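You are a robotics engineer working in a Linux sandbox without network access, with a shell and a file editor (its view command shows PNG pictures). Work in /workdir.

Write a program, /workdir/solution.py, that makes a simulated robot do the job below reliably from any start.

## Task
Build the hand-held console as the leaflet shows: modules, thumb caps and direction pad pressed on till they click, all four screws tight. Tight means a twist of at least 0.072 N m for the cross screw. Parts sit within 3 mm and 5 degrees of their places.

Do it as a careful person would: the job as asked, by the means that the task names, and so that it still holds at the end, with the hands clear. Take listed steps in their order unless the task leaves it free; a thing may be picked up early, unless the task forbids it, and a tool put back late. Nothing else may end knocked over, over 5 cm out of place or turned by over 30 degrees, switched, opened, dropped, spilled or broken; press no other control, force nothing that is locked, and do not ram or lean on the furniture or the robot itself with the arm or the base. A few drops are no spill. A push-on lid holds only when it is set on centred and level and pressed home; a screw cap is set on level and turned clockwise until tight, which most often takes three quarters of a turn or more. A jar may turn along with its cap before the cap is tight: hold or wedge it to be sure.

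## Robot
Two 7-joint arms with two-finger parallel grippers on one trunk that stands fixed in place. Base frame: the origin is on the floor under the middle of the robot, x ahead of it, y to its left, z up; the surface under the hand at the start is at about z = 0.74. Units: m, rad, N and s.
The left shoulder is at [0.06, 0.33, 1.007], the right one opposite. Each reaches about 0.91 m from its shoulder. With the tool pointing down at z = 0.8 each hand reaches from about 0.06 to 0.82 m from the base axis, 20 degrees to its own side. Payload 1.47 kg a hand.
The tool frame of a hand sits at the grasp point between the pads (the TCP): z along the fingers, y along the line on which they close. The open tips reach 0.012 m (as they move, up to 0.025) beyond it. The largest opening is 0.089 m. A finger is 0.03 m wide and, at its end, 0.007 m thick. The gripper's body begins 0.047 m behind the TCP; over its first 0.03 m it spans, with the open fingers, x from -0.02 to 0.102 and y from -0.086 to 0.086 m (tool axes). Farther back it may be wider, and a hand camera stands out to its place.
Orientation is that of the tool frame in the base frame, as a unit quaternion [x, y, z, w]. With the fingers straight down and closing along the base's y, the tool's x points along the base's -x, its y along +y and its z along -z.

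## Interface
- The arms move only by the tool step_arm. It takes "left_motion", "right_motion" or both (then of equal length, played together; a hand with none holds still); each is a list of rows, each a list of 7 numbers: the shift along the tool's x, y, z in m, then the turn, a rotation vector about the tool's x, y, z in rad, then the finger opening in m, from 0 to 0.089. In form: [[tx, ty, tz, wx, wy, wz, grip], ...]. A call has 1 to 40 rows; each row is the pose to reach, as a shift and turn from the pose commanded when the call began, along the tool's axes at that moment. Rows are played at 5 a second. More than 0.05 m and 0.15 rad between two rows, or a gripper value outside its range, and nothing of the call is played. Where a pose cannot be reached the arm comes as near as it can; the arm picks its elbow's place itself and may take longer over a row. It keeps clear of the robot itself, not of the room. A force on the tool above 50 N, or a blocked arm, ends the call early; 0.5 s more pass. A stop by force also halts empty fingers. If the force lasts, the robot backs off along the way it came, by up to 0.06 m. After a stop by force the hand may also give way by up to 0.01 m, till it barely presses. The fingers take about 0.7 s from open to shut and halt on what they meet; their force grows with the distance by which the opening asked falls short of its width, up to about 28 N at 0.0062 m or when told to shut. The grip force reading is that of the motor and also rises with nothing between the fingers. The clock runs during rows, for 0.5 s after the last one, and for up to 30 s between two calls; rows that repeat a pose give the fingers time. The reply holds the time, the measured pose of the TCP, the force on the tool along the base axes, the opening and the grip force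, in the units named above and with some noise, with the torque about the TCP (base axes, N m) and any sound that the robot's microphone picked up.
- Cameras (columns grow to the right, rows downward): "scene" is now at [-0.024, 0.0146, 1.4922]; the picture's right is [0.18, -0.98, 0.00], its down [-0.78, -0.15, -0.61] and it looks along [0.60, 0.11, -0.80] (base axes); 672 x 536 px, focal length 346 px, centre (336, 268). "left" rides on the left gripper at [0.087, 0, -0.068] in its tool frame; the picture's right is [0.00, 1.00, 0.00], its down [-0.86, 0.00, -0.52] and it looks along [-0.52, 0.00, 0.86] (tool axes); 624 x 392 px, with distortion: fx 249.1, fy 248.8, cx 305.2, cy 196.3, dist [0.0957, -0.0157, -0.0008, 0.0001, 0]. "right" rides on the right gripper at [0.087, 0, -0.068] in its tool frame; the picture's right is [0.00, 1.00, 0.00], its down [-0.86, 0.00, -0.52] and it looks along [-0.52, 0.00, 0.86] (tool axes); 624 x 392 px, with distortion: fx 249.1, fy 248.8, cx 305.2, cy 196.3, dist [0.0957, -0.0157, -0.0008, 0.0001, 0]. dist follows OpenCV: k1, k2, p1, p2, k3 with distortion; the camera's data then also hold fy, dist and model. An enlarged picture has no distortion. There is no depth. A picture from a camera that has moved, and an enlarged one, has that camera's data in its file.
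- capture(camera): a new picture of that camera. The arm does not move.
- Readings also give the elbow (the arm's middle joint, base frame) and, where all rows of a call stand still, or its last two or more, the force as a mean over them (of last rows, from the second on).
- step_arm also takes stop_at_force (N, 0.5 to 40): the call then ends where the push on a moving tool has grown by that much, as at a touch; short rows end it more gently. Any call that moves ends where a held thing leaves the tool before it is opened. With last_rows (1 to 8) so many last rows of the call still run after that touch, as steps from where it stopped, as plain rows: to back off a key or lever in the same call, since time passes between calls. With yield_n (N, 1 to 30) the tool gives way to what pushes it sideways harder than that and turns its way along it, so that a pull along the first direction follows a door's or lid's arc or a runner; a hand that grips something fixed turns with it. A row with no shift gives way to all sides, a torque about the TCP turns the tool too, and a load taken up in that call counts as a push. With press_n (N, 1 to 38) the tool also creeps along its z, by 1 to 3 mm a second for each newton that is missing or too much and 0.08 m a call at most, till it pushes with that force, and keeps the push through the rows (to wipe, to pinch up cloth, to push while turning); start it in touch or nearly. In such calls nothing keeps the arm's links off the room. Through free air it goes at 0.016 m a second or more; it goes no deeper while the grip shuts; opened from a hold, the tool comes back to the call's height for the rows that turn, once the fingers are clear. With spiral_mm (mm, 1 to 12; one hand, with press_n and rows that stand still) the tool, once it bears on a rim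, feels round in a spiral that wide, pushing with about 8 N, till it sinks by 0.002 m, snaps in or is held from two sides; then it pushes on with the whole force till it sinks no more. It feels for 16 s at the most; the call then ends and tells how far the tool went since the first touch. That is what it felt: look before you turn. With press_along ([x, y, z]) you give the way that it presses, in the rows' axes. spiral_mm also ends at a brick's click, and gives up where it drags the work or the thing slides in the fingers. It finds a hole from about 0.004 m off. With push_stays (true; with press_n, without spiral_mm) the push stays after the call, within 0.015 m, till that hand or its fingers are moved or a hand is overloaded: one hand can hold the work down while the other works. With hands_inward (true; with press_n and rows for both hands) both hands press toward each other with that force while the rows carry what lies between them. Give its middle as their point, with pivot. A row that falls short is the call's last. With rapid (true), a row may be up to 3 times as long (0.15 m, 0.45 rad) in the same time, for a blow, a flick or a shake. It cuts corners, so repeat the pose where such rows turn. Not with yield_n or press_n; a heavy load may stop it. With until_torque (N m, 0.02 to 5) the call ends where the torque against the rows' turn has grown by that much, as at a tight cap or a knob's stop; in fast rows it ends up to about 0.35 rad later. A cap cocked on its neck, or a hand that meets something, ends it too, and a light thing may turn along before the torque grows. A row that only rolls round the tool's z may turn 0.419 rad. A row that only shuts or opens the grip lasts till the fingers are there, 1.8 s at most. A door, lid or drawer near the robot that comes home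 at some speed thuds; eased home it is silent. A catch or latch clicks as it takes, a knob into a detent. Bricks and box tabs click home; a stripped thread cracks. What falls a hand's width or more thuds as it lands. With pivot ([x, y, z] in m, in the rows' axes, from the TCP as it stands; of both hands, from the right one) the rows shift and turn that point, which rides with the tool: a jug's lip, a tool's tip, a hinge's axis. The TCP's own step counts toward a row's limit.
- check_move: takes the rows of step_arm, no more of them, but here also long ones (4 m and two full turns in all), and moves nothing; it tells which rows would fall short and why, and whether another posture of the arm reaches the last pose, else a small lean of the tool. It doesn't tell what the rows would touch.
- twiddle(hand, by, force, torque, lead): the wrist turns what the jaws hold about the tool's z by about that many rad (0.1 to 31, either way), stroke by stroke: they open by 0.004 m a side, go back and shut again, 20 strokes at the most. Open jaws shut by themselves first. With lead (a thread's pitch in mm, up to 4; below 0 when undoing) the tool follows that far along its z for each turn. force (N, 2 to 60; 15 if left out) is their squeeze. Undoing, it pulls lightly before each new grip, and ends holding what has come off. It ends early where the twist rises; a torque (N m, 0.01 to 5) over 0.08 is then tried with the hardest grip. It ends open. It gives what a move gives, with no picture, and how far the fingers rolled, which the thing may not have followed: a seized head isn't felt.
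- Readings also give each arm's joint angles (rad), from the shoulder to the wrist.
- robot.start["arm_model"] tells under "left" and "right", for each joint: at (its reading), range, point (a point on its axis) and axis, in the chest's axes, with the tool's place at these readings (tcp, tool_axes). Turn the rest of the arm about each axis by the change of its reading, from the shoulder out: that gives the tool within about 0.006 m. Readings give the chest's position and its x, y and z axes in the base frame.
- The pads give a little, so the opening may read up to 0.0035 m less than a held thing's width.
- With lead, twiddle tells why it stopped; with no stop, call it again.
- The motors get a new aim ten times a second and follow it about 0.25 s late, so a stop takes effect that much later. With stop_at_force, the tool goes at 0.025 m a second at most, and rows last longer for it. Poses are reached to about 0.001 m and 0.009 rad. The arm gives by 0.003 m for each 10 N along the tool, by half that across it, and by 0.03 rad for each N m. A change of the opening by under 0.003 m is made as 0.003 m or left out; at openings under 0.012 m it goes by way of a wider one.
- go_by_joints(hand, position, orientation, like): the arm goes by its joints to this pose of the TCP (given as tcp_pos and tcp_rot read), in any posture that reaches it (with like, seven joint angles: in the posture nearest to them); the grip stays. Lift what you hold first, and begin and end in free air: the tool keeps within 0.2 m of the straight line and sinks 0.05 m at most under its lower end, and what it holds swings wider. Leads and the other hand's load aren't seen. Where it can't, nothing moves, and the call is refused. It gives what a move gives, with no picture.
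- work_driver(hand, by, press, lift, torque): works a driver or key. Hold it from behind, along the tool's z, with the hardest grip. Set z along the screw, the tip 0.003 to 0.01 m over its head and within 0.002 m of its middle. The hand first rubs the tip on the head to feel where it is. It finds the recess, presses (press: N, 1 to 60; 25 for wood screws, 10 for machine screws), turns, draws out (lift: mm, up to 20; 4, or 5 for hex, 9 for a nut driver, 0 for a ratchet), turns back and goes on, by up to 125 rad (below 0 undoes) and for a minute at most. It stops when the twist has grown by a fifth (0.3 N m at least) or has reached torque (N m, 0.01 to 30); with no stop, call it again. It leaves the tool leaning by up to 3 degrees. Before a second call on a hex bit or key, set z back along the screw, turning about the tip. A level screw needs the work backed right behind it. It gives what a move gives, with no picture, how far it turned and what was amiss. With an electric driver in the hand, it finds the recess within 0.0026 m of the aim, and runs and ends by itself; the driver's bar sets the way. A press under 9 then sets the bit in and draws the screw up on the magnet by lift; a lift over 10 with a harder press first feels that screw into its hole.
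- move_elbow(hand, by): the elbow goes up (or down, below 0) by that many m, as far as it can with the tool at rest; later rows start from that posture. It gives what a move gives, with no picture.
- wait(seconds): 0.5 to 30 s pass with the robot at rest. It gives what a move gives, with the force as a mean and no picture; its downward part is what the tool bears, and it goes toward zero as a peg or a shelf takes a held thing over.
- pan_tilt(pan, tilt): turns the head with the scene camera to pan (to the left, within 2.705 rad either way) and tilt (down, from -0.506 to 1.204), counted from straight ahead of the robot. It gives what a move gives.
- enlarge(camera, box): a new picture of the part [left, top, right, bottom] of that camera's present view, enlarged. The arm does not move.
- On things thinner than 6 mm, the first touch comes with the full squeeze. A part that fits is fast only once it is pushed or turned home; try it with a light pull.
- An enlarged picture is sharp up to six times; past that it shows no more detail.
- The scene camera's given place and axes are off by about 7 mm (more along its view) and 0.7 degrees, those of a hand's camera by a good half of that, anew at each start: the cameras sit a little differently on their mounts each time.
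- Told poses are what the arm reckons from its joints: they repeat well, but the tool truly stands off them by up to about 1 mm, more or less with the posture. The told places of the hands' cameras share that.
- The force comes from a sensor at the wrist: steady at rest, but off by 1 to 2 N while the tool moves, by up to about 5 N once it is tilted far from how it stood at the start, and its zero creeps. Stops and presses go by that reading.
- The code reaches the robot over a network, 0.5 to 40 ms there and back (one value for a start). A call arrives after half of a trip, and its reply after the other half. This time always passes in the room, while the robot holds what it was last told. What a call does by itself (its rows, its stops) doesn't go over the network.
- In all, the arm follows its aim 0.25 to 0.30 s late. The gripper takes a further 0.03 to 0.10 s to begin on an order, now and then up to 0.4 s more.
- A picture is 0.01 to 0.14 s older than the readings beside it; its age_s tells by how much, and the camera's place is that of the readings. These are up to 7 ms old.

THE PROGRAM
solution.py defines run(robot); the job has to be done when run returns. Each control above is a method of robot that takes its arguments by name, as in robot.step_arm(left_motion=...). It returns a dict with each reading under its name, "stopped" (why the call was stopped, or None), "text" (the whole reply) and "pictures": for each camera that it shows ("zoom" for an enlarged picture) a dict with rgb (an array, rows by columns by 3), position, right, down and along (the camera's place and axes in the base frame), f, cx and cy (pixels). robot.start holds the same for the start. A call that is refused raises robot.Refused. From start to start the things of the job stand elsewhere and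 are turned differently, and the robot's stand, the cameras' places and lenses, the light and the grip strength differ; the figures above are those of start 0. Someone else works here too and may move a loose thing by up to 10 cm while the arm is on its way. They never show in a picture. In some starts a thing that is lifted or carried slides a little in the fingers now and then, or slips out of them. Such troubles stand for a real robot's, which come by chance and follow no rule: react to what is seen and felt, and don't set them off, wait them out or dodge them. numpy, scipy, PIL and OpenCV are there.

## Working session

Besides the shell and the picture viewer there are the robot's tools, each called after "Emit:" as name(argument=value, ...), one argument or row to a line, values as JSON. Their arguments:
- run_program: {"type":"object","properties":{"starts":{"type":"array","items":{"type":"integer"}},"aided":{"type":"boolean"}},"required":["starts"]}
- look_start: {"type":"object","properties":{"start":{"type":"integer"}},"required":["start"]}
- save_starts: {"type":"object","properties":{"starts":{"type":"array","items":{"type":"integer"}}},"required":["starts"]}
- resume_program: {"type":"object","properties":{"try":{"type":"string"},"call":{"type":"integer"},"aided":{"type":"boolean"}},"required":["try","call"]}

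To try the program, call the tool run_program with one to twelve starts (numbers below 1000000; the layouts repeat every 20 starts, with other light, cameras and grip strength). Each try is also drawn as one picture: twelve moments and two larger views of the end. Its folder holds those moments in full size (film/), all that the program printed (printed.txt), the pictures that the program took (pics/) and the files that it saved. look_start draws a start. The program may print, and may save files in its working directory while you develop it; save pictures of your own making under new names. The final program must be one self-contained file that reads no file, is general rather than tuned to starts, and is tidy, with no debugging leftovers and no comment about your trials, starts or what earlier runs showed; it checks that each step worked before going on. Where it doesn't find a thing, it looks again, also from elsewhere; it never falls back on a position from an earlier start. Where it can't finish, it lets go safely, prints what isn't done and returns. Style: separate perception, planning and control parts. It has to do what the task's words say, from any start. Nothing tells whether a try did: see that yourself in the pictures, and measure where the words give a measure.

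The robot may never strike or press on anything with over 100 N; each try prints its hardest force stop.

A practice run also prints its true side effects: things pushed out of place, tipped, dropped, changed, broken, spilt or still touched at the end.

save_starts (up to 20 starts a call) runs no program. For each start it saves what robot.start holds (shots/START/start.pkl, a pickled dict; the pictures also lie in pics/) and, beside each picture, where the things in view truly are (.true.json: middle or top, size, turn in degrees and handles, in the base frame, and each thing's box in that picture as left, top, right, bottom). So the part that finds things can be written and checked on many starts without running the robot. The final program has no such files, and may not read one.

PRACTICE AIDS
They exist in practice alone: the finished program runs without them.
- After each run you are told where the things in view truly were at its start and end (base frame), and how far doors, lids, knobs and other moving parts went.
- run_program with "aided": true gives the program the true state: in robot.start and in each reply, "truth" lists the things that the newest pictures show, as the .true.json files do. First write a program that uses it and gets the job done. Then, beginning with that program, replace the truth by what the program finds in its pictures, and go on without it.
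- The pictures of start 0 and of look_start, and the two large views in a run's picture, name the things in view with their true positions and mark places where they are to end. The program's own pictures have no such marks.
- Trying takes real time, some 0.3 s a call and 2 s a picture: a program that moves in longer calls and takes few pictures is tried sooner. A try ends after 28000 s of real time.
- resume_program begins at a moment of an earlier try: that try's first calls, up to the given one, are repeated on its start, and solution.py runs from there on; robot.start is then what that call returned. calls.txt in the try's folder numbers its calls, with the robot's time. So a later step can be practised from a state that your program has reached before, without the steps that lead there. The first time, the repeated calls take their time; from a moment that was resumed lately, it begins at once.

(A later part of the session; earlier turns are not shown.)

Emit:
resume_program(
  try="059_start53",
  call=194,
)

```text
start 53: the program ran to its end; ended at 1228 s after 745 calls; force stops 0; side effects: none; picture: runs/064_start53/film.png
truly, at the start (base frame, m): beige back shell middle [0.614, 0.165, 0.76], turned -90.0 degrees; silver flat battery middle [0.536, -0.179, 0.745], turned -34.0 degrees; green main board middle [0.75, 0.169, 0.77], turned 79.0 degrees; black screen middle [0.707, 0.435, 0.757], turned -91.0 degrees; teal front shell middle [0.5, 0.457, 0.754], turned -108.0 degrees; round speaker middle [0.484, 0.128, 0.744], turned -74.0 degrees; round speaker middle [0.48, 0.075, 0.744], turned -75.0 degrees; blue processor module middle [0.535, -0.038, 0.747], turned 59.0 degrees; red amplifier module middle [0.449, -0.102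, 0.747], turned 110.0 degrees; black thumb cap middle [0.644, -0.022, 0.748], turned 33.0 degrees; black thumb cap middle [0.601, -0.117, 0.748], turned 19.0 degrees; orange direction pad middle [0.441, -0.218, 0.747], turned -169.0 degrees; cross screw middle [0.424, 0.106, 0.744], turned 108.0 degrees; cross screw middle [0.71, -0.194, 0.744], turned -3.0 degrees; cross screw middle [0.594, -0.242, 0.744], turned 24.0 degrees; cross screw middle [0.554, -0.104, 0.744], turned -143.0 degrees
truly, at the end (base frame, m): beige back shell middle [0.339, -0.077, 0.76], turned -90.0 degrees; green main board middle [0.342, -0.078, 0.769], turned -90.0 degrees; black screen middle [0.707, 0.435, 0.757], turned -91.0 degrees; teal front shell middle [0.5, 0.457, 0.754], turned -108.0 degrees; round speaker middle [0.307, -0.135, 0.747], turned -44.0 degrees; round speaker middle [0.308, -0.019, 0.747], turned -46.0 degrees; blue processor module middle [0.342, -0.054, 0.763], turned -90.0 degrees; red amplifier module middle [0.342, -0.11, 0.763], turned -90.0 degrees; black thumb cap middle [0.644, -0.022, 0.748], turned 33.0 degrees; black thumb cap middle [0.601, -0.117, 0.748], turned 19.0 degrees; orange direction pad middle [0.413, -0.278, 0.747], turned 52.0 degrees; cross screw middle [0.594, -0.242, 0.744], turned 24.0 degrees; cross screw middle [0.554, -0.104, 0.744], turned -143.0 degrees; screw block middle [0.704, -0.035, 0.747], turned -90.0 degrees
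setback: the battery slipped out of the fingers
setback: the battery slipped out of the fingers
setback: the battery slipped out of the fingers
setback: the amplifier module slipped out of the fingers
setback: the amplifier module slipped out of the fingers
setback: the processor module is no longer where it was
setback: the processor module slipped out of the fingers
setback: the arm finds no way there
setback: the processor module slipped out of the fingers
DONE
```

```bash
cd /workdir && ./ev 064 200 140 | grep -v "best_turn\|look_over\|find_on"
```

```text
1:TASK 3 fit the battery
18:> to_seat way 0.14 right w60 gcost 0.00 to (344.6 -73.4 743.7 yaw -90.2 tilt 0.1)
34:DROP battery (464.9 -140.8 816.2 yaw -41.7 tilt 18.0) in console (66.8 127.6 75.5 yaw 48.5 tilt 18.1)
36:setback: the battery slipped out of the fingers
55: RT battery [225..] (460.2 -189.1 752.7 yaw 96.8 tilt 163.3) q0.54 s321 rating 0.33
60: RT battery [234..] (461.1 -195.8 738.2 yaw -83.4 tilt 0.1) q0.99 s405 rating 0.99
61:> to_seat way 0.09 right w60 gcost 0.00 to (346.9 -73.0 741.3 yaw -89.9 tilt 0.0)
77:DROP battery (451.0 -183.5 821.6 yaw -104.8 tilt 40.6) in console (110.6 111.0 83.3 yaw -14.8 tilt 40.6)
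79:setback: the battery slipped out of the fingers
98: RT battery [262..] (457.8 -183.8 738.4 yaw -156.0 tilt 0.4) q0.87 s495 rating 0.87
104: RT battery [272..] (457.7 -184.1 738.2 yaw -156.1 tilt 0.1) q1.00 s453 rating 1.00
105:> to_seat way 0.22 left w60 gcost 0.00 to (346.6 -72.7 741.4 yaw -89.8 tilt 0.1)
127:DROP battery (388.4 1.9 820.1 yaw -158.3 tilt 28.4) in console (-74.6 48.8 81.7 yaw -68.5 tilt 28.5)
129:setback: the battery slipped out of the fingers
147: RT battery [305..] (372.0 6.8 753.5 yaw -167.3 tilt 1.8) q0.93 s513 rating 0.93
152: RT battery [314..] (371.9 6.8 753.9 yaw -167.3 tilt 1.2) q0.90 s361 rating 0.90
190:CHECKPOINT 3 call 354
191:TASK 4 fit the main board
204:> to_seat way inf 
211:> to_relay way 1.99 left w29 gcost 0.60 to (392.0 188.0 740.0 yaw 30.0 tilt 0.0)
243:> to_seat way 0.29 left w29 gcost 0.00 to (342.7 -73.5 753.5 yaw -90.5 tilt 0.2)
280:CHECKPOINT 4 call 438
281:TASK 5 fit the amplifier module
299:> to_seat way 1.21 right w7 gcost 0.00 to (342.8 -106.7 756.1 yaw -90.4 tilt 0.2)
317:DROP amplifier module (376.6 -71.5 811.3 yaw 108.6 tilt 15.9) in console (-2.4 37.6 70.9 yaw -161.0 tilt 15.8)
319:setback: the amplifier module slipped out of the fingers
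339: RT amplifier module [472..] (370.9 -64.9 751.0 yaw 90.4 tilt 42.0) q0.80 s539 rating 0.80
344: RT amplifier module [481..] (371.0 -65.0 750.9 yaw 90.2 tilt 41.7) q0.92 s593 rating 0.92
390:> to_seat way 1.01 left w7 gcost 0.00 to (345.1 -105.9 754.4 yaw -90.2 tilt 0.1)
408:DROP amplifier module (355.3 -56.4 812.5 yaw -19.8 tilt 17.2) in console (-16.4 14.0 73.9 yaw 70.4 tilt 17.2)
410:setback: the amplifier module slipped out of the fingers
429: RT amplifier module [556..] (372.7 -62.1 752.6 yaw -90.3 tilt 41.7) q0.82 s566 rating 0.82
434: RT amplifier module [565..] (373.3 -61.9 752.7 yaw -90.4 tilt 40.0) q0.89 s572 rating 0.89
477:> to_seat way 1.20 right w7 gcost 0.00 to (342.7 -106.4 755.9 yaw -90.5 tilt 0.1)
522:CHECKPOINT 5 call 655
523:TASK 6 fit the processor module
535:> to_seat way 0.28 right w20 gcost 0.00 to (344.1 -50.5 754.1 yaw -90.2 tilt 0.2)
545:setback: the processor module is no longer where it was
578:> to_seat way 0.30 right w20 gcost 0.00 to (344.2 -50.6 754.3 yaw -90.2 tilt 0.1)
597:DROP processor module (406.8 -90.2 821.1 yaw 99.8 tilt 44.2) in console (15.5 66.8 82.7 yaw -170.0 tilt 44.3)
599:setback: the processor module slipped out of the fingers
618: RT processor module [722..] (449.1 -75.4 753.1 yaw 139.5 tilt 178.5) q0.94 s785 rating 0.94
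623: RT processor module [731..] (449.5 -75.6 753.6 yaw -130.4 tilt 178.7) q0.89 s537 rating 0.89
624:> to_seat way inf 
631:> to_relay way 8.38 left w40 gcost 7.45 odd tilt 61 rest 80 to (512.0 -28.0 740.0 yaw -90.0 tilt 0.0)
655:setback: the arm finds no way there
687: RT processor module [794..] (504.3 24.2 740.6 yaw -138.8 tilt 0.5) q0.93 s745 rating 0.93
692: RT processor module [803..] (504.3 24.4 740.3 yaw -138.8 tilt 0.3) q0.97 s652 rating 0.97
693:> to_seat way 0.18 right w20 gcost 0.00 to (341.5 -51.1 755.8 yaw -90.5 tilt 0.1)
717:DROP processor module (374.3 -8.5 813.4 yaw -134.8 tilt 17.7) in console (-66.8 36.4 73.3 yaw -44.3 tilt 17.7)
719:setback: the processor module slipped out of the fingers
739: RT processor module [841..] (398.2 -9.8 745.5 yaw -113.3 tilt 17.5) q0.84 s580 rating 0.84
744: RT processor module [850..] (398.3 -9.8 745.4 yaw -113.3 tilt 17.5) q0.99 s635 rating 0.99
745:> to_seat way inf 
753:> to_relay way 1.66 right w20 gcost 1.26 odd tilt 29 rest 0 to (472.0 -20.0 740.0 yaw -150.0 tilt 0.0)
786:> to_seat way 0.09 right w20 gcost 0.00 to (344.1 -50.9 754.3 yaw -90.3 tilt 0.1)
830:CHECKPOINT 6 call 939
```

```bash
cd /workdir && ./ln 064 631 682 175; ./ln 064 344 352 150
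```

```text
> to_relay way 8.38 left w40 gcost 7.45 odd tilt 61 rest 80 to (512.0 -28.0 740.0 yaw -90.0)
> relay processor module way 8.38 left w40 gcost 7.45 odd tilt 61 rest 80 to (512.0 -28.0 740.0 yaw -90.0) [579s]
> pick processor module way 8.38 left w40 gcost 7.45 odd tilt 61 rest 80 to (512.0 -28.0 740.0 yaw -90.0) [579s]
 #751 t959 go_b l [-0.88 -0.54 0.02 2.56 0.25 1.3 -0.65] p [275.5 503.3 956.3] F [-0.2 -0.3 0.9] M [90. -40. 30.] w88.8 g0 
 #752 t961 go_b l [-0.37 -0.38 0.01 2.61 0.52 1.23 -1.18] p [350. 328.8 912.7] F [-0.5 -0.4 1.] M [130. -100. 80.] w88.8 g0 
 #753 t963 go_b l [0.05 0.14 0.02 2.29 0.82 1.2 -1.84] p [424.5 154.3 868.8] F [-0.3 -0.5 1.1] M [180. -120. 60.] w88.8 g0 
 #754 t965 go_b l [0.28 0.81 0.05 1.51 0.92 1.47 -2.37] p [497.4 -19.8 824.7] F [-0.9 -0.7 1.1] M [160. -210. 80.] w88.8 g0 
 #755 t967 step l 2x[0 52.] p [498.1 -20.5 825.4] F [-0.9 -0.8 1.2] M [170. -220. 90.] w51.9 g0 
 settle_fit processor module [756] (447.2 -76.4 755.9 yaw -130.8 tilt 179.5) q0.99 s139 moved [2.22 1.26 -2.26 15.99 -24.05 5.28]
 #757 t968 step l 1x[4.27 0.09 -2.33 0. 0. 0. 52.] p [498.2 -20.8 829.9] F [-0.6 -0.8 1.1] M [180. -190. 40.] w51.9 g0 
 #758 t969 step l 2x[20.39 0.63 38.11 2.95 -25.98 17.63 52.] p [469.8 -52.3 830.1] F [-0.9 -0.3 1.] M [140. -210. 110.] w51.9 g0 
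 #759 t971 step l 4x[-31.58 -0.06 18.51 -0.36 1.25 -0.57 52.] sf5 p [469.7 -53.2 792.7] F [-0.9 -0.8 0.8] M [140. -190. 70.] w51.9 g0 
 settle_fit processor module [756, 760] (447.1 -76.5 755.7 yaw -130.7 tilt 179.5) q0.96 s268 moved [0.12 0.02 0.21 0.99 0.42 -0.33]
 settle_fit processor module [760] (447.0 -76.5 755.7 yaw -130.7 tilt 179.3) q0.93 s130 moved [0.04 0.02 -0.02 0.48 -3.93 -0.47]
 #761 t974 step l 2x[-22.09 -0.04 -37.97 2.38 -0.52 0.47 52.] sf6 p [498.2 -19.8 793.3] F [-0.9 -1.1 1.4] M [220. -230. 60.] w51.9 g0 
 #762 t981 step l 34x[-0.11 -0.05 50.97 0.24 0.69 -0.27 52.] sf3.5 p [470. -53.1 766.9] F [-0.6 -0.8 1.4] M [200. -220. 60.] w51.9 g0 
 #763 t983 step l 5x[0 32.] p [470. -53.2 766.9] F [-0.8 -0.9 1.4] M [210. -240. 70.] w40.0 g20 
 #764 t984 step l 4x[5.19 0. -3.01 0. 0. 0. 32.] sf8 p [470.2 -53. 773.1] F [-1. -0.6 1.] M [160. -230. 110.] w40.0 g17 
> note_taken processor module (447.1 -76.5 755.7 yaw -130.7 tilt 179.5) [593s]
 #765 t985 step l 4x[51.1 0.03 -29.64 0. 0. 0. 32.] p [469.4 -53.3 832.9] F [-1. -0.5 1.3] M [190. -250. 110.] w39.6 g16 
> put_down left (512.0 -28.0 740.0 yaw -90.0) [594s]
 #766 t986 go_b l [0.41 0.68 -0.02 1.62 0.99 1.44 -2.35] p [469.4 -52.4 862.6] F [-1. -0.8 0.9] M [170. -230. 90.] w40.0 g17 
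 REFUSED go_by_joints it found no way there; nothing moved
 #768 t991 step l 25x[-12.84 -7.42 -70.96 -520.8 -483.73 2860.82 32.] sf10 p [505. -19.5 880.3] F [-0.6 -0.4 1.1] M [140. -170. 70.] w40.0 g17 left hand out of reach, approach
setback: the arm finds no way there
> take_stock [598s]
> clear_hands [598s]
> lay_aside left [598s]
> glance [598s]
 #769 t992 pan_ r [-1.19 -0.33 0. 2.28 0. 1.2 0.] {'pan': 0.1, 'tilt': 0.88} p [199.9 -680.5 1000.8] F [0.4 -0.1 0.3] M [0. 70. -10.] w88.8 g0 
 head [6.51 0.81 5.59 -1.59 13.67 -13.] 8
> put_down left (488.0 12.0 740.0 yaw -120.0) [604s]
 #779 t1000 go_b l [0.45 -0.01 0.1 2.05 0.69 1.21 2.25] p [384.7 -19.6 1000.7] F [-0.7 -0.6 1.2] M [190. -180. 70.] w40.0 g17 
 #780 t1002 go_b l [0.38 0.06 0.05 2.03 0.66 1.38 0.88] p [385.7 27.7 976.9] F [-0.9 -0.7 1.2] M [180. -230. 60.] w40.0 g17 
 #781 t1004 go_b l [0.32 0.56 0.03 1.66 0.63 1.3 0.75] p [505.8 27.4 857.4] F [-1. -0.7 0.7] M [150. -210. 70.] w40.0 g17 
 held_fit processor module [782] (492.9 16.1 826.2 yaw -113.6 tilt 80.4) q0.84 s114 moved [0.22 -0.72 0.69 -17.98 5.44 3.96]
 #783 t1005 step l 1x[0.36 0.89 -1.07 19.76 -7.66 -2.55 32.] p [506.7 27.5 858.1] F [-1.2 -0.3 1.2] M [130. -260. 120.] w40.0 g17 
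 #784 t1007 step l 5x[30.24 -2.11 35.67 1.21 1.03 1.68 32.] sf5 p [506.8 27. 810.8] F [-1. -0.4 0.9] M [120. -230. 100.] w40.0 g16 
 #785 t1012 step l 29x[18.03 -1.32 21.38 0. 0. 0. 32.] sf3.0 p [507.4 27.2 790.6] F [-0.7 -0.4 1.9] M [120. -200. 90.] w40.0 g17 STOP24
 #786 t1014 step l 2x[0 52.] p [507.4 27.2 790.6] F [-1. -0.1 1.2] M [90. -230. 120.] w51.9 g0 
 #787 t1015 step l 5x[-0. 0. -12. 0. 0. 0. 52.] p [512.9 32.5 799.4] F [-1.2 -0.3 1.4] M [130. -260. 100.] w51.9 g0 
 #788 t1016 step l 3x[-28.29 2.05 -33.47 0. 0. 0. 52.] p [513. 33. 843.5] F [-0.9 -0.4 1.] M [100. -210. 90.] w51.9 g0 
> find_console [619s]
 #789 t1018 go_b l [0.93 -0.22 0.03 2.62 0.02 0.37 -0.02] p [310. -28.5 904.2] F [-0.4 -0.6 1.] M [140. -40. 50.] w51.9 g0 
 #790 t1020 step l 2x[0 89.] p [310.1 -29.1 903.4] F [-0.4 -0.4 0.9] M [110. -50. 40.] w88.8 g0 
 track back shell [791, 792] (337.3 -74.7 740.0 yaw -90.5 tilt 0.1) q0.76 s300 moved [0.58 -2.85 1.54 -0.67 2.28 -4.85]
> install processor module [621s]
> recheck_seat processor module [621s]
> bring processor module [621s]
> fetch processor module [621s]
> find processor module [621s]
> inspect_fallen processor module (493.7 16.4 759.5 yaw -120.6 tilt 79.9) [621s]
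 recognise_tumbled amplifier module [481, 482, 484, 485, 487, 488] (371.0 -65.0 750.9 yaw 90.2 tilt 41.7) q0.92 s593 rating 0.92 moved 
> look_over_bench [293s]
 #489 t622 go_b r [0.83 -0.6 -0.02 2.82 -0.31 1.13 1.93] p [257.6 -204.1 882.4] F [0.1 -0.6 0.3] M [80. 20. -20.] w88.8 g0 
 #490 t624 go_b r [0.09 -1.04 -0.02 2.92 -0.21 1.37 1.18] p [238.3 -363.2 922.] F [0.1 0.1 0.2] M [-20. 20. -20.] w88.8 g0 
 #491 t626 go_b r [-0.77 -0.78 -0.02 2.69 -0.12 1.26 0.37] p [219.2 -522.6 961.8] F [0.3 0.1 0.1] M [-30. 70. -20.] w88.8 g0 
 #492 t628 go_b r [-1.2 -0.33 0.01 2.28 0. 1.2 0.01] p [199.8 -680. 1001.1] F [0. -0.1 0.4] M [10. 10. 0.] w88.8 g0 
> glance [299s]
 #493 t629 pan_ r [-1.2 -0.33 0.01 2.28 0. 1.2 0.01] {'pan': 0.1, 'tilt': 0.88} p [199.9 -680. 1001.2] F [0.3 -0.2 0.] M [20. 60. -10.] w88.8 g0 
 head [6.78 0.99 5.18 -1.64 13.53 -12.56] 6
```

```bash
cd /workdir && echo "059_start53 8 12 7 {'screw':2}" > dev/ck.txt; ./mk m15
```

```text
(no output)
```

Emit:
resume_program(
  try="059_start53",
  call=641,
)

```text
start 53: the program ran to its end; ended at 2426 s after 1096 calls; force stops 0; side effects: hand front is still touched; picture: runs/065_start53/film.png
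truly, at the start (base frame, m): beige back shell middle [0.614, 0.165, 0.76], turned -90.0 degrees; silver flat battery middle [0.536, -0.179, 0.745], turned -34.0 degrees; green main board middle [0.75, 0.169, 0.77], turned 79.0 degrees; black screen middle [0.707, 0.435, 0.757], turned -91.0 degrees; teal front shell middle [0.5, 0.457, 0.754], turned -108.0 degrees; round speaker middle [0.484, 0.128, 0.744], turned -74.0 degrees; round speaker middle [0.48, 0.075, 0.744], turned -75.0 degrees; blue processor module middle [0.535, -0.038, 0.747], turned 59.0 degrees; red amplifier module middle [0.449, -0.102, 0.747], turned 110.0 degrees; black thumb cap middle [0.644, -0.022, 0.748], turned 33.0 degrees; black thumb cap middle [0.601, -0.117, 0.748], turned 19.0 degrees; orange direction pad middle [0.441, -0.218, 0.747], turned -169.0 degrees; cross screw middle [0.424, 0.106, 0.744], turned 108.0 degrees; cross screw middle [0.71, -0.194, 0.744], turned -3.0 degrees; cross screw middle [0.594, -0.242, 0.744], turned 24.0 degrees; cross screw middle [0.554, -0.104, 0.744], turned -143.0 degrees
truly, at the end (base frame, m): beige back shell middle [0.335, -0.074, 0.76], turned -89.0 degrees; green main board middle [0.338, -0.074, 0.769], turned -89.0 degrees; black screen middle [0.339, -0.075, 0.774], turned 91.0 degrees; teal front shell middle [0.334, -0.074, 0.769], turned -89.0 degrees; round speaker middle [0.305, -0.133, 0.747], turned -43.0 degrees; round speaker middle [0.303, -0.017, 0.747], turned -45.0 degrees; orange direction pad middle [0.441, -0.218, 0.747], turned -169.0 degrees; cross screw middle [0.287, 0.035, 0.785], turned 31.0 degrees; cross screw middle [0.394, -0.053, 0.744], turned -47.0 degrees; screw block middle [0.704, -0.035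, 0.747], turned -90.0 degrees; cross screwdriver middle [0.79, -0.094, 0.755], turned -84.0 degrees; board trestle middle [0.739, 0.204, 0.747], turned -82.0 degrees; black memory chip middle [0.574, 0.68, 0.745], turned 0.0 degrees
setback: the screw slipped out of the fingers
setback: the hand met something
setback: the screw slipped out of the fingers
setback: the screw is no longer where it was
setback: the screw slipped out of the fingers
setback: the screw slipped out of the fingers
setback: the hand met something on its way down
setback: the hand met something on its way down
setback: the hand met something on its way down
setback: the hand met something on its way down
setback: the hand met something on its way down
setback: the hand met something on its way down
FAILED fit the screw
```

```bash
cd /workdir && ./ev 065 200 140 | grep -v "look_over\|find_on"
```

```text
1:TASK 9 fit the screw
22: best_turn screw [661] (707.4 -191.8 739.0 yaw 178.1 tilt 0.0) q0.99 s44 rating 0.99
23:> to_seat way 1.91 right w9 gcost 0.24 to (281.9 36.8 787.7 yaw -179.1 tilt 71.5)
43:DROP screw (397.6 -94.1 807.1 yaw 161.3 tilt 7.9) in console (20.6 65.0 67.0 yaw -108.9 tilt 7.9)
45:setback: the screw slipped out of the fingers
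65: RT screw [687..] (362.7 -114.7 781.8 yaw -0.4 tilt 82.1) q0.32 s115 rating 0.32
71: RT screw [697..] (395.2 -56.6 744.1 yaw 37.7 tilt 166.6) q0.47 s69 rating 0.47
76: RT screw [703..] (394.8 -57.4 743.3 yaw 71.3 tilt 138.4) q0.48 s61 rating 0.48
83:> find_fallen screw [439s]
92: RT screw [722..] (394.4 -54.9 742.7 yaw -79.1 tilt 142.0) q0.36 s134 rating 0.36
97: RT screw [731..] (395.2 -56.1 745.6 yaw -4.1 tilt 168.5) q0.49 s67 rating 0.49
104: RT screw [738..] (362.5 -153.9 780.2 yaw -37.9 tilt 155.7) q0.32 s102 rating 0.32
110: RT screw [747..] (360.3 -28.2 780.2 yaw 98.9 tilt 87.2) q0.33 s102 rating 0.29
116: RT screw [756..] (315.7 -159.2 781.1 yaw 79.6 tilt 164.7) q0.54 s234 rating 0.54
121: RT screw [765..] (315.2 -158.6 781.3 yaw 12.8 tilt 161.6) q0.51 s103 rating 0.51
126: RT screw [771..] (330.9 -159.1 781.0 yaw 113.0 tilt 165.6) q0.58 s118 rating 0.58
149:setback: the hand met something
174: RT screw [814..] (315.7 -158.6 781.7 yaw -96.3 tilt 164.2) q0.51 s168 rating 0.51
179: RT screw [823..] (315.2 -159.0 782.6 yaw -29.0 tilt 160.5) q0.49 s97 rating 0.49
187:> find_fallen screw [661s]
196: RT screw [843..] (315.5 -159.4 782.2 yaw 46.7 tilt 168.6) q0.47 s148 rating 0.47
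201: RT screw [852..] (315.5 -158.7 782.2 yaw -129.6 tilt 169.7) q0.54 s89 rating 0.54
206: RT screw [858..] (330.7 -158.5 781.7 yaw -112.9 tilt 167.2) q0.51 s80 rating 0.51
212: RT screw [864..] (314.6 -115.4 779.1 yaw 1.2 tilt 92.2) q0.29 s72 rating 0.29
219: RT screw [874..] (363.6 -161.3 787.1 yaw 96.1 tilt 131.4) q0.27 s80 rating 0.27
225: RT screw [883..] (364.3 -158.7 783.9 yaw 93.4 tilt 86.4) q0.33 s47 rating 0.33
232: RT screw [893..] (394.7 -55.2 743.2 yaw -79.3 tilt 142.5) q0.36 s142 rating 0.36
237: RT screw [902..] (392.7 -57.1 744.7 yaw 21.0 tilt 148.1) q0.44 s71 rating 0.44
243: RT screw [908..] (357.1 6.7 783.0 yaw 96.4 tilt 167.4) q0.30 s128 rating 0.29
249: RT screw [917..] (390.8 -54.5 745.5 yaw -5.9 tilt 91.1) q0.34 s65 rating 0.33
256: best_turn screw [928] (591.1 -241.5 738.9 yaw -156.6 tilt 0.0) q0.91 s40 rating 0.91
257:> to_seat way 2.17 right w9 gcost 0.00 to (281.1 35.8 787.3 yaw -164.3 tilt 71.3)
276:DROP screw (356.4 4.8 809.3 yaw -138.5 tilt 18.8) in console (-77.9 25.0 68.8 yaw -49.0 tilt 18.8)
278:setback: the screw slipped out of the fingers
298: RT screw [953..] (360.0 -28.3 780.0 yaw -88.4 tilt 99.5) q0.35 s116 rating 0.35
303: RT screw [962..] (361.6 -30.1 777.2 yaw -163.0 tilt 117.9) q0.34 s53 rating 0.34
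310:> find_fallen screw [897s]
319: RT screw [981..] (356.9 6.5 781.8 yaw 71.0 tilt 153.3) q0.33 s132 rating 0.33
324: RT screw [990..] (313.2 -31.3 778.6 yaw 177.9 tilt 88.7) q0.39 s66 rating 0.39
329: RT screw [996..] (361.7 -30.1 776.8 yaw -177.7 tilt 119.8) q0.36 s56 rating 0.36
335: RT screw [1002..] (390.5 -54.7 745.4 yaw 11.6 tilt 92.3) q0.42 s53 rating 0.41
340: RT screw [1011..] (395.7 -56.4 746.2 yaw 21.0 tilt 168.1) q0.47 s70 rating 0.47
347: RT screw [1018..] (361.4 -28.0 779.5 yaw -88.4 tilt 92.9) q0.39 s115 rating 0.33
353: RT screw [1027..] (394.3 -56.4 745.8 yaw -138.3 tilt 173.0) q0.44 s105 rating 0.44
358: RT screw [1036..] (395.6 -56.9 746.1 yaw 21.1 tilt 168.1) q0.47 s69 rating 0.47
365: RT screw [1043..] (366.1 -160.3 782.9 yaw 87.9 tilt 153.4) q0.28 s107 rating 0.25
371: RT screw [1052..] (331.0 -159.2 781.1 yaw 113.0 tilt 165.2) q0.57 s244 rating 0.57
376: RT screw [1061..] (331.1 -159.1 780.9 yaw 129.8 tilt 163.1) q0.61 s134 rating 0.61
392:setback: the screw is no longer where it was
416: RT screw [1097..] (315.2 -159.1 784.1 yaw -21.0 tilt 147.3) q0.37 s141 rating 0.37
421: RT screw [1106..] (315.2 -158.9 782.7 yaw 12.5 tilt 165.8) q0.52 s98 rating 0.52
426: RT screw [1112..] (330.3 -158.7 782.7 yaw 12.5 tilt 166.4) q0.52 s97 rating 0.52
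433:> find_fallen screw [1161s]
442: RT screw [1131..] (315.1 -159.0 782.3 yaw 29.2 tilt 166.1) q0.41 s127 rating 0.41
447: RT screw [1140..] (315.2 -159.1 781.8 yaw 62.5 tilt 163.7) q0.45 s68 rating 0.45
453: RT screw [1146..] (314.5 -115.2 779.4 yaw 1.6 tilt 93.4) q0.29 s69 rating 0.29
460: RT screw [1156..] (361.9 -151.8 786.1 yaw -96.4 tilt 136.7) q0.29 s74 rating 0.29
466: RT screw [1165..] (448.8 -207.1 742.4 yaw 62.8 tilt 147.7) q0.26 s101 rating 0.26
473: RT screw [1175..] (392.6 -54.5 742.4 yaw 3.9 tilt 139.6) q0.34 s119 rating 0.34
478: RT screw [1184..] (395.5 -56.4 745.9 yaw 21.0 tilt 167.5) q0.46 s76 rating 0.46
484: RT screw [1190..] (356.8 6.9 784.5 yaw 29.2 tilt 152.2) q0.32 s130 rating 0.32
489: RT screw [1199..] (313.4 -31.3 778.5 yaw -10.2 tilt 90.3) q0.47 s73 rating 0.47
496: RT screw [1206..] (390.9 -54.2 745.5 yaw -3.0 tilt 92.8) q0.37 s75 rating 0.37
501: RT screw [1215..] (393.7 -57.1 743.2 yaw 54.5 tilt 166.9) q0.43 s62 rating 0.43
506: RT screw [1221..] (360.8 -30.4 782.9 yaw -1.3 tilt 72.7) q0.32 s52 rating 0.32
516: best_turn screw [1232] (422.0 103.1 741.2 yaw -77.3 tilt 0.0) q0.97 s43 rating 0.97
517:> to_seat way 1.06 left w9 gcost 0.00 to (281.0 35.7 787.5 yaw -164.2 tilt 71.3)
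568:CHECKPOINT 9 call 1277
569:TASK 10 fit the screw
585: best_turn screw [1286] (552.2 -99.8 740.7 yaw 76.9 tilt 0.0) q0.92 s41 rating 0.92
586:> to_seat way 0.54 left w9 gcost 0.00 to (374.4 -186.8 788.1 yaw -149.7 tilt 71.4)
606:DROP screw (418.7 -82.2 809.2 yaw 62.0 tilt 11.5) in console (8.6 86.8 67.9 yaw 151.6 tilt 11.4)
608:setback: the screw slipped out of the fingers
632: RT screw [1316..] (447.3 -43.2 743.1 yaw 59.9 tilt 71.7) q0.62 s114 rating 0.62
637: RT screw [1325..] (446.7 -42.7 742.5 yaw 50.6 tilt 71.3) q0.58 s111 rating 0.58
638:> to_seat way 0.61 left w9 gcost 0.00 to (374.8 -186.1 787.0 yaw -149.4 tilt 71.2)
663:DROP screw (377.7 22.7 813.4 yaw 61.7 tilt 50.3) in console (-95.9 46.6 72.8 yaw 151.2 tilt 50.3)
665:setback: the screw slipped out of the fingers
685: RT screw [1360..] (352.8 20.3 782.7 yaw -71.5 tilt 108.6) q0.37 s104 rating 0.37
690: RT screw [1369..] (354.1 17.6 787.8 yaw -171.7 tilt 167.3) q0.35 s77 rating 0.35
695: RT screw [1375..] (378.6 50.3 780.7 yaw 95.5 tilt 110.3) q0.35 s57 rating 0.30
704:> find_fallen screw [1519s]
715: RT screw [1398..] (368.5 74.8 744.9 yaw -58.5 tilt 72.7) q0.70 s258 rating 0.70
720: RT screw [1407..] (368.4 74.8 745.1 yaw -58.5 tilt 72.7) q0.70 s130 rating 0.70
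721:> to_seat way 11.63 left w9 gcost 0.24 to (375.4 -187.0 786.8 yaw -134.3 tilt 71.2)
730:> to_relay way 0.83 right w9 gcost 0.00 to (368.0 108.0 740.0 yaw -90.0 tilt 0.0)
771: best_turn screw [1460] (366.0 106.7 740.7 yaw -88.9 tilt 0.0) q1.09 s48 rating 1.09
772:> to_seat way 0.43 left w9 gcost 0.00 to (374.7 -186.1 786.8 yaw -149.2 tilt 71.3)
822:CHECKPOINT 10 call 1504
823:TASK 11 fit the screw
884: best_turn screw [1568] (394.4 -55.6 738.8 yaw -83.7 tilt 0.0) q0.80 s34 rating 0.80
885:> to_seat way 89.63 right w9 gcost 0.24 to (285.2 -181.8 787.9 yaw 135.1 tilt 71.9)
892:> to_relay way 36.61 right w9 gcost 1.70 to (464.0 -52.0 740.0 yaw -90.0 tilt 0.0)
902:setback: the hand met something on its way down
919: best_turn screw [1598] (394.4 -55.3 739.1 yaw -86.8 tilt 0.0) q0.97 s43 rating 0.97
920:> to_seat way 43.58 right w9 gcost 0.24 to (288.1 -181.9 785.1 yaw 136.2 tilt 71.4)
927:> to_relay way 19.33 right w9 gcost 0.24 to (464.0 -52.0 740.0 yaw 90.0 tilt 0.0)
937:setback: the hand met something on its way down
954: best_turn screw [1628] (394.3 -55.4 738.8 yaw -85.8 tilt 0.0) q0.85 s38 rating 0.85
955:> to_seat way 46.67 right w9 gcost 0.24 to (288.0 -181.4 784.9 yaw 136.3 tilt 71.4)
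962:> to_relay way 21.71 right w9 gcost 0.24 to (464.0 -52.0 740.0 yaw 90.0 tilt 0.0)
972:setback: the hand met something on its way down
989: best_turn screw [1658] (394.5 -55.3 738.7 yaw -86.2 tilt 0.0) q0.86 s38 rating 0.86
990:> to_seat way 49.71 right w9 gcost 0.00 to (287.6 -181.2 785.1 yaw 136.3 tilt 71.5)
997:> to_relay way 25.74 right w9 gcost 0.24 to (464.0 -52.0 740.0 yaw 90.0 tilt 0.0)
1007:setback: the hand met something on its way down
1024: best_turn screw [1688] (394.4 -55.3 738.6 yaw -90.3 tilt 0.0) q0.81 s36 rating 0.81
1025:> to_seat way 40.75 right w9 gcost 0.24 to (288.1 -181.3 785.1 yaw 136.3 tilt 71.4)
1032:> to_relay way 23.34 right w9 gcost 1.70 to (464.0 -52.0 740.0 yaw -90.0 tilt 0.0)
1042:setback: the hand met something on its way down
1059: best_turn screw [1718] (394.7 -55.4 738.3 yaw -88.9 tilt 0.0) q0.83 s37 rating 0.83
1060:> to_seat way 45.10 right w9 gcost 0.00 to (288.0 -181.2 785.1 yaw 136.3 tilt 71.4)
1067:> to_relay way 23.44 right w9 gcost 1.70 to (464.0 -52.0 740.0 yaw -90.0 tilt 0.0)
1077:setback: the hand met something on its way down
```

```bash
cd /workdir && sed -n 200,313p src/b_models.py
```

```text
    + [point for fin in np.linspace(-9.475, 9.475, 6) for x in (fin - 0.525, fin + 0.525)
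       for point in outline_line((x, -10), (x, 10), 14.6, weight=0.3)],
    [box(0, 0, 40, 40, 6, 7.6), box(0, 0, 20, 20, 7.6, 14.6), box(0, -17, 35, 0.9, 0, 6), box(0, 17, 35, 0.9, 0, 6)],
    tint="blue")

AMPLIFIER = Shape(
    "amplifier module", (24, 34, 15),
    outline_rect(0, 0, 24, 34, 7.6) + outline_rect(0, -14.6, 10.1, 3.15, 7.7, weight=2) + outline_rect(0, 0, 24, 34, 6, LOW)
    + both_sides(lambda x, y: outline_circle(x, y, 6.9, 14.4), [(4.4, 3)]),
    [box(0, 0, 24, 34, 6, 7.6), box(0, -14, 19, 0.9, 0, 6), box(0, 14, 19, 0.9, 0, 6)]
    + both_sides(lambda x, y: [cylinder(x, y, 6.9, 7.6, 14.4)], [(4.4, 3)]),
    tint="red")

CAP = Turned(
    "thumb cap", (19, 19, 15),
    outline_circle(0, 0, 19, 15) + outline_circle(0, 0, 14.8, 0, OUTWARD, 0.5)
    + outline_circle(0, 0, 19, 12.5, LOW, 0.5) + outline_circle(0, 0, 14.8, 0, LOW, 0.5),
    [[(0, 7.4), (12.5, 7.4)], [(12.5, 9.5), (15, 9.5)]], 2,
    [cylinder(0, 0, 19, 12.5, 15), cylinder(0, 0, 14.8, 0, 13)], tint="dark")

PAD = Turned(
    "direction pad", (27, 27, 14),
    outline_cross(27, 8.6, 14, 13.4) + outline_cross(27, 8.6, 7, 7, LOW) + outline_circle(0, 0, 17.5, 0, LOW),
    [[(0, 8.75), (7, 8.75)]], 3.5, [box(0, 0, 27, 8.6, 7, 13.6), box(0, 0, 8.6, 27, 7, 13.6), cylinder(0, 0, 17.5, 0, 7)],
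    period=np.pi / 2, tint="orange")

LEAFLET_LEAN = np.radians(28)
LEAFLET = Shape(
    "leaflet", (60, 420, 260),
    [point for y in (-210, -105, 0, 105) for point in outline_line((0, y), (0, y + 105), 0)]
    + [(z * np.tan(LEAFLET_LEAN), side * 210, z, 0, side, ALWAYS, 4) for z in (6, 12, 18, 24) for side in (-1, 1)],
    [box(75, 0, 150, 430, 0, 300)])


class Lying(Shape):
    """A round thing at rest on the bench, seen from above: a level shape whose x runs from its tip to its back."""

    def __init__(self, turned, own, size, solids, tint):
        points, tangents, visible = turned.edges(own, UP)
        visible &= ~hidden(points, UP, turned.solids, own)
        rows = [(*point / MM, *unit(np.cross(tangent, UP))[:2], ALWAYS, 1)
                for point, tangent in zip(points[visible], tangents[visible])]
        super().__init__(turned.name, size, rows, solids, tint=tint)
        self.body, self.own = turned, own
        self.walls, self.hull, self.middle = (apply(own, points) for points in (turned.walls, turned.hull, turned.middle))


def finger_reach(width):
    """How far the finger tips stand beyond the TCP at this opening."""
    return float(np.sqrt(0.055 ** 2 - (width / 2 - 0.009) ** 2) - 0.030)


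def gripper_solids(width):
    """The fingers and their links in the tool frame."""
    half, tip = width / 2 / MM, finger_reach(width) / MM
    solids = [solid for side in (-1, 1) for solid in (
        box(0, side * (half + 3.5), 31, 8, tip - 38, tip + 0.5),
        box(0, side * (half + 10.5), 19, 8, tip - 48, tip - 8.5),
        box(0, side * (half / 2 + 28), 30, half + 50, -50, tip - 42))]
    return np.array(solids, float) * ([MM] * 6 + [1])


def hidden(points, eye, solids, pose, inset=0.4 * MM):
    """Which points lie behind one of the solids, seen from the eye."""
    local = inverse(pose)
    start = apply(local, points)[:, None]
    ray = apply(local, eye) - start
    ray = np.where(np.abs(ray) < 1e-9, 1e-9, ray)
    centre = np.c_[solids[:, :2], solids[:, 4:6].mean(axis=1)]
    half = np.c_[solids[:, 2:4], (solids[:, 5] - solids[:, 4]) / 2] - inset
    ends = np.sort([(centre - half - start) / ray, (centre + half - start) / ray], axis=0)
    enter, leave = np.maximum(ends[0].max(axis=2), 0), np.minimum(ends[1].min(axis=2), 1)
    offset, level = (start - centre)[..., :2], ray[..., :2]
    nearest = np.clip(-(offset * level).sum(axis=2) / (level ** 2).sum(axis=2), enter, leave)
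    through_round = np.linalg.norm(offset + nearest[..., None] * level, axis=2) < half[:, 0]
    return ((enter < leave) & ((solids[:, 6] == 0) | through_round)).any(axis=1)


def clearances(points, solids, pose):
    """The distance from each point to the solids; below zero inside."""
    local = apply(inverse(pose), points)[:, None]
    side = np.abs(local[..., :2] - solids[:, :2])
    gap_box = side - solids[:, 2:4]
    gap_box = np.linalg.norm(np.maximum(gap_box, 0), axis=2) + np.minimum(gap_box.max(axis=2), 0)
    gap = np.where(solids[:, 6] > 0, np.linalg.norm(side, axis=2) - solids[:, 2], gap_box)
    rise = np.maximum(local[..., 2] - solids[:, 5], solids[:, 4] - local[..., 2])
    return (np.hypot(np.maximum(gap, 0), np.maximum(rise, 0)) + np.minimum(np.maximum(gap, rise), 0)).min(axis=1)


SCREW_TIP, SCREW_TOP = -9.5 * MM, 2.5 * MM
SCREW = Turned(
    "screw", (9, 9, 12),
    outline_circle(0, 0, 8.9, -1.5, OUTWARD, least=20) + outline_circle(0, 0, 8.9, 1.1, OUTWARD, least=20)
    + outline_circle(0, 0, 7.35, 2.5, weight=0.5, least=20) + outline_circle(0, 0, 5.7, 2.5, weight=0.5, least=20)
    + outline_circle(0, 0, 3.4, -9.5, OUTWARD, 0.7) + outline_circle(0, 0, 3.4, -9.5, BENEATH, least=14)
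    + outline_circle(0, 0, 8.9, -1.5, BENEATH, least=30),
    [[(-8.4, 2.35), (-2.8, 2.35)], [(-1.55, 4.45), (1.2, 4.45)]], 0.75,
    [cylinder(0, 0, 8.8, -1.5, 2.2), cylinder(0, 0, 4.7, -9, -1.5)], tint="metal")
LYING_SCREW = Lying(SCREW, shift(z=4.74 * MM) @ turn_y(np.radians(71.3)), (20, 9, 9), [box(-3.5, 0, 13, 9, 0, 9)],
                    "metal")

DRIVER_TIP = -103.3 * MM
BLADE_RIM = outline_circle(0, 0, 6, -87.7, OUTWARD, 3, least=20)
BLADE_FLANKS = [[(-103, 1.2), (-101.5, 2.4), (-99, 2.9), (-88, 2.9)], [(-87, 3), (-6, 3)]]
HANDLE_FLANK = [(0, 10), (1.5, 11.8), (4.5, 13), (9, 13.1), (15, 12.3), (23, 12.5), (30, 13.8), (40, 15.5), (50, 16.2),
                (86, 16.5), (92, 16.2), (96, 15), (99, 12.3), (101, 8.5)]
DRIVER_SOLIDS = [cylinder(0, 0, 5.6, -98, 0), cylinder(0, 0, 23.6, 2, 36), cylinder(0, 0, 29.5, 38, 93)]
BLADE = Turned("blade", (6, 6, 103), BLADE_RIM, BLADE_FLANKS, 2.5, DRIVER_SOLIDS)
DRIVER = Turned(
    "screwdriver", (33, 33, 205),
    BLADE_RIM + outline_circle(0, 0, 24.6, 23.4, OUTWARD) + outline_circle(0, 0, 32, 85.7, OUTWARD),
    BLADE_FLANKS + [HANDLE_FLANK], 2.5, DRIVER_SOLIDS)
LYING_DRIVER = Lying(DRIVER, shift(z=11.3 * MM) @ turn_y(np.radians(86.3)), (205, 33, 32),
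                     [box(-52, 0, 100, 6, 0, 14), box(50, 0, 104, 32, 0, 31)], "yellow")
```

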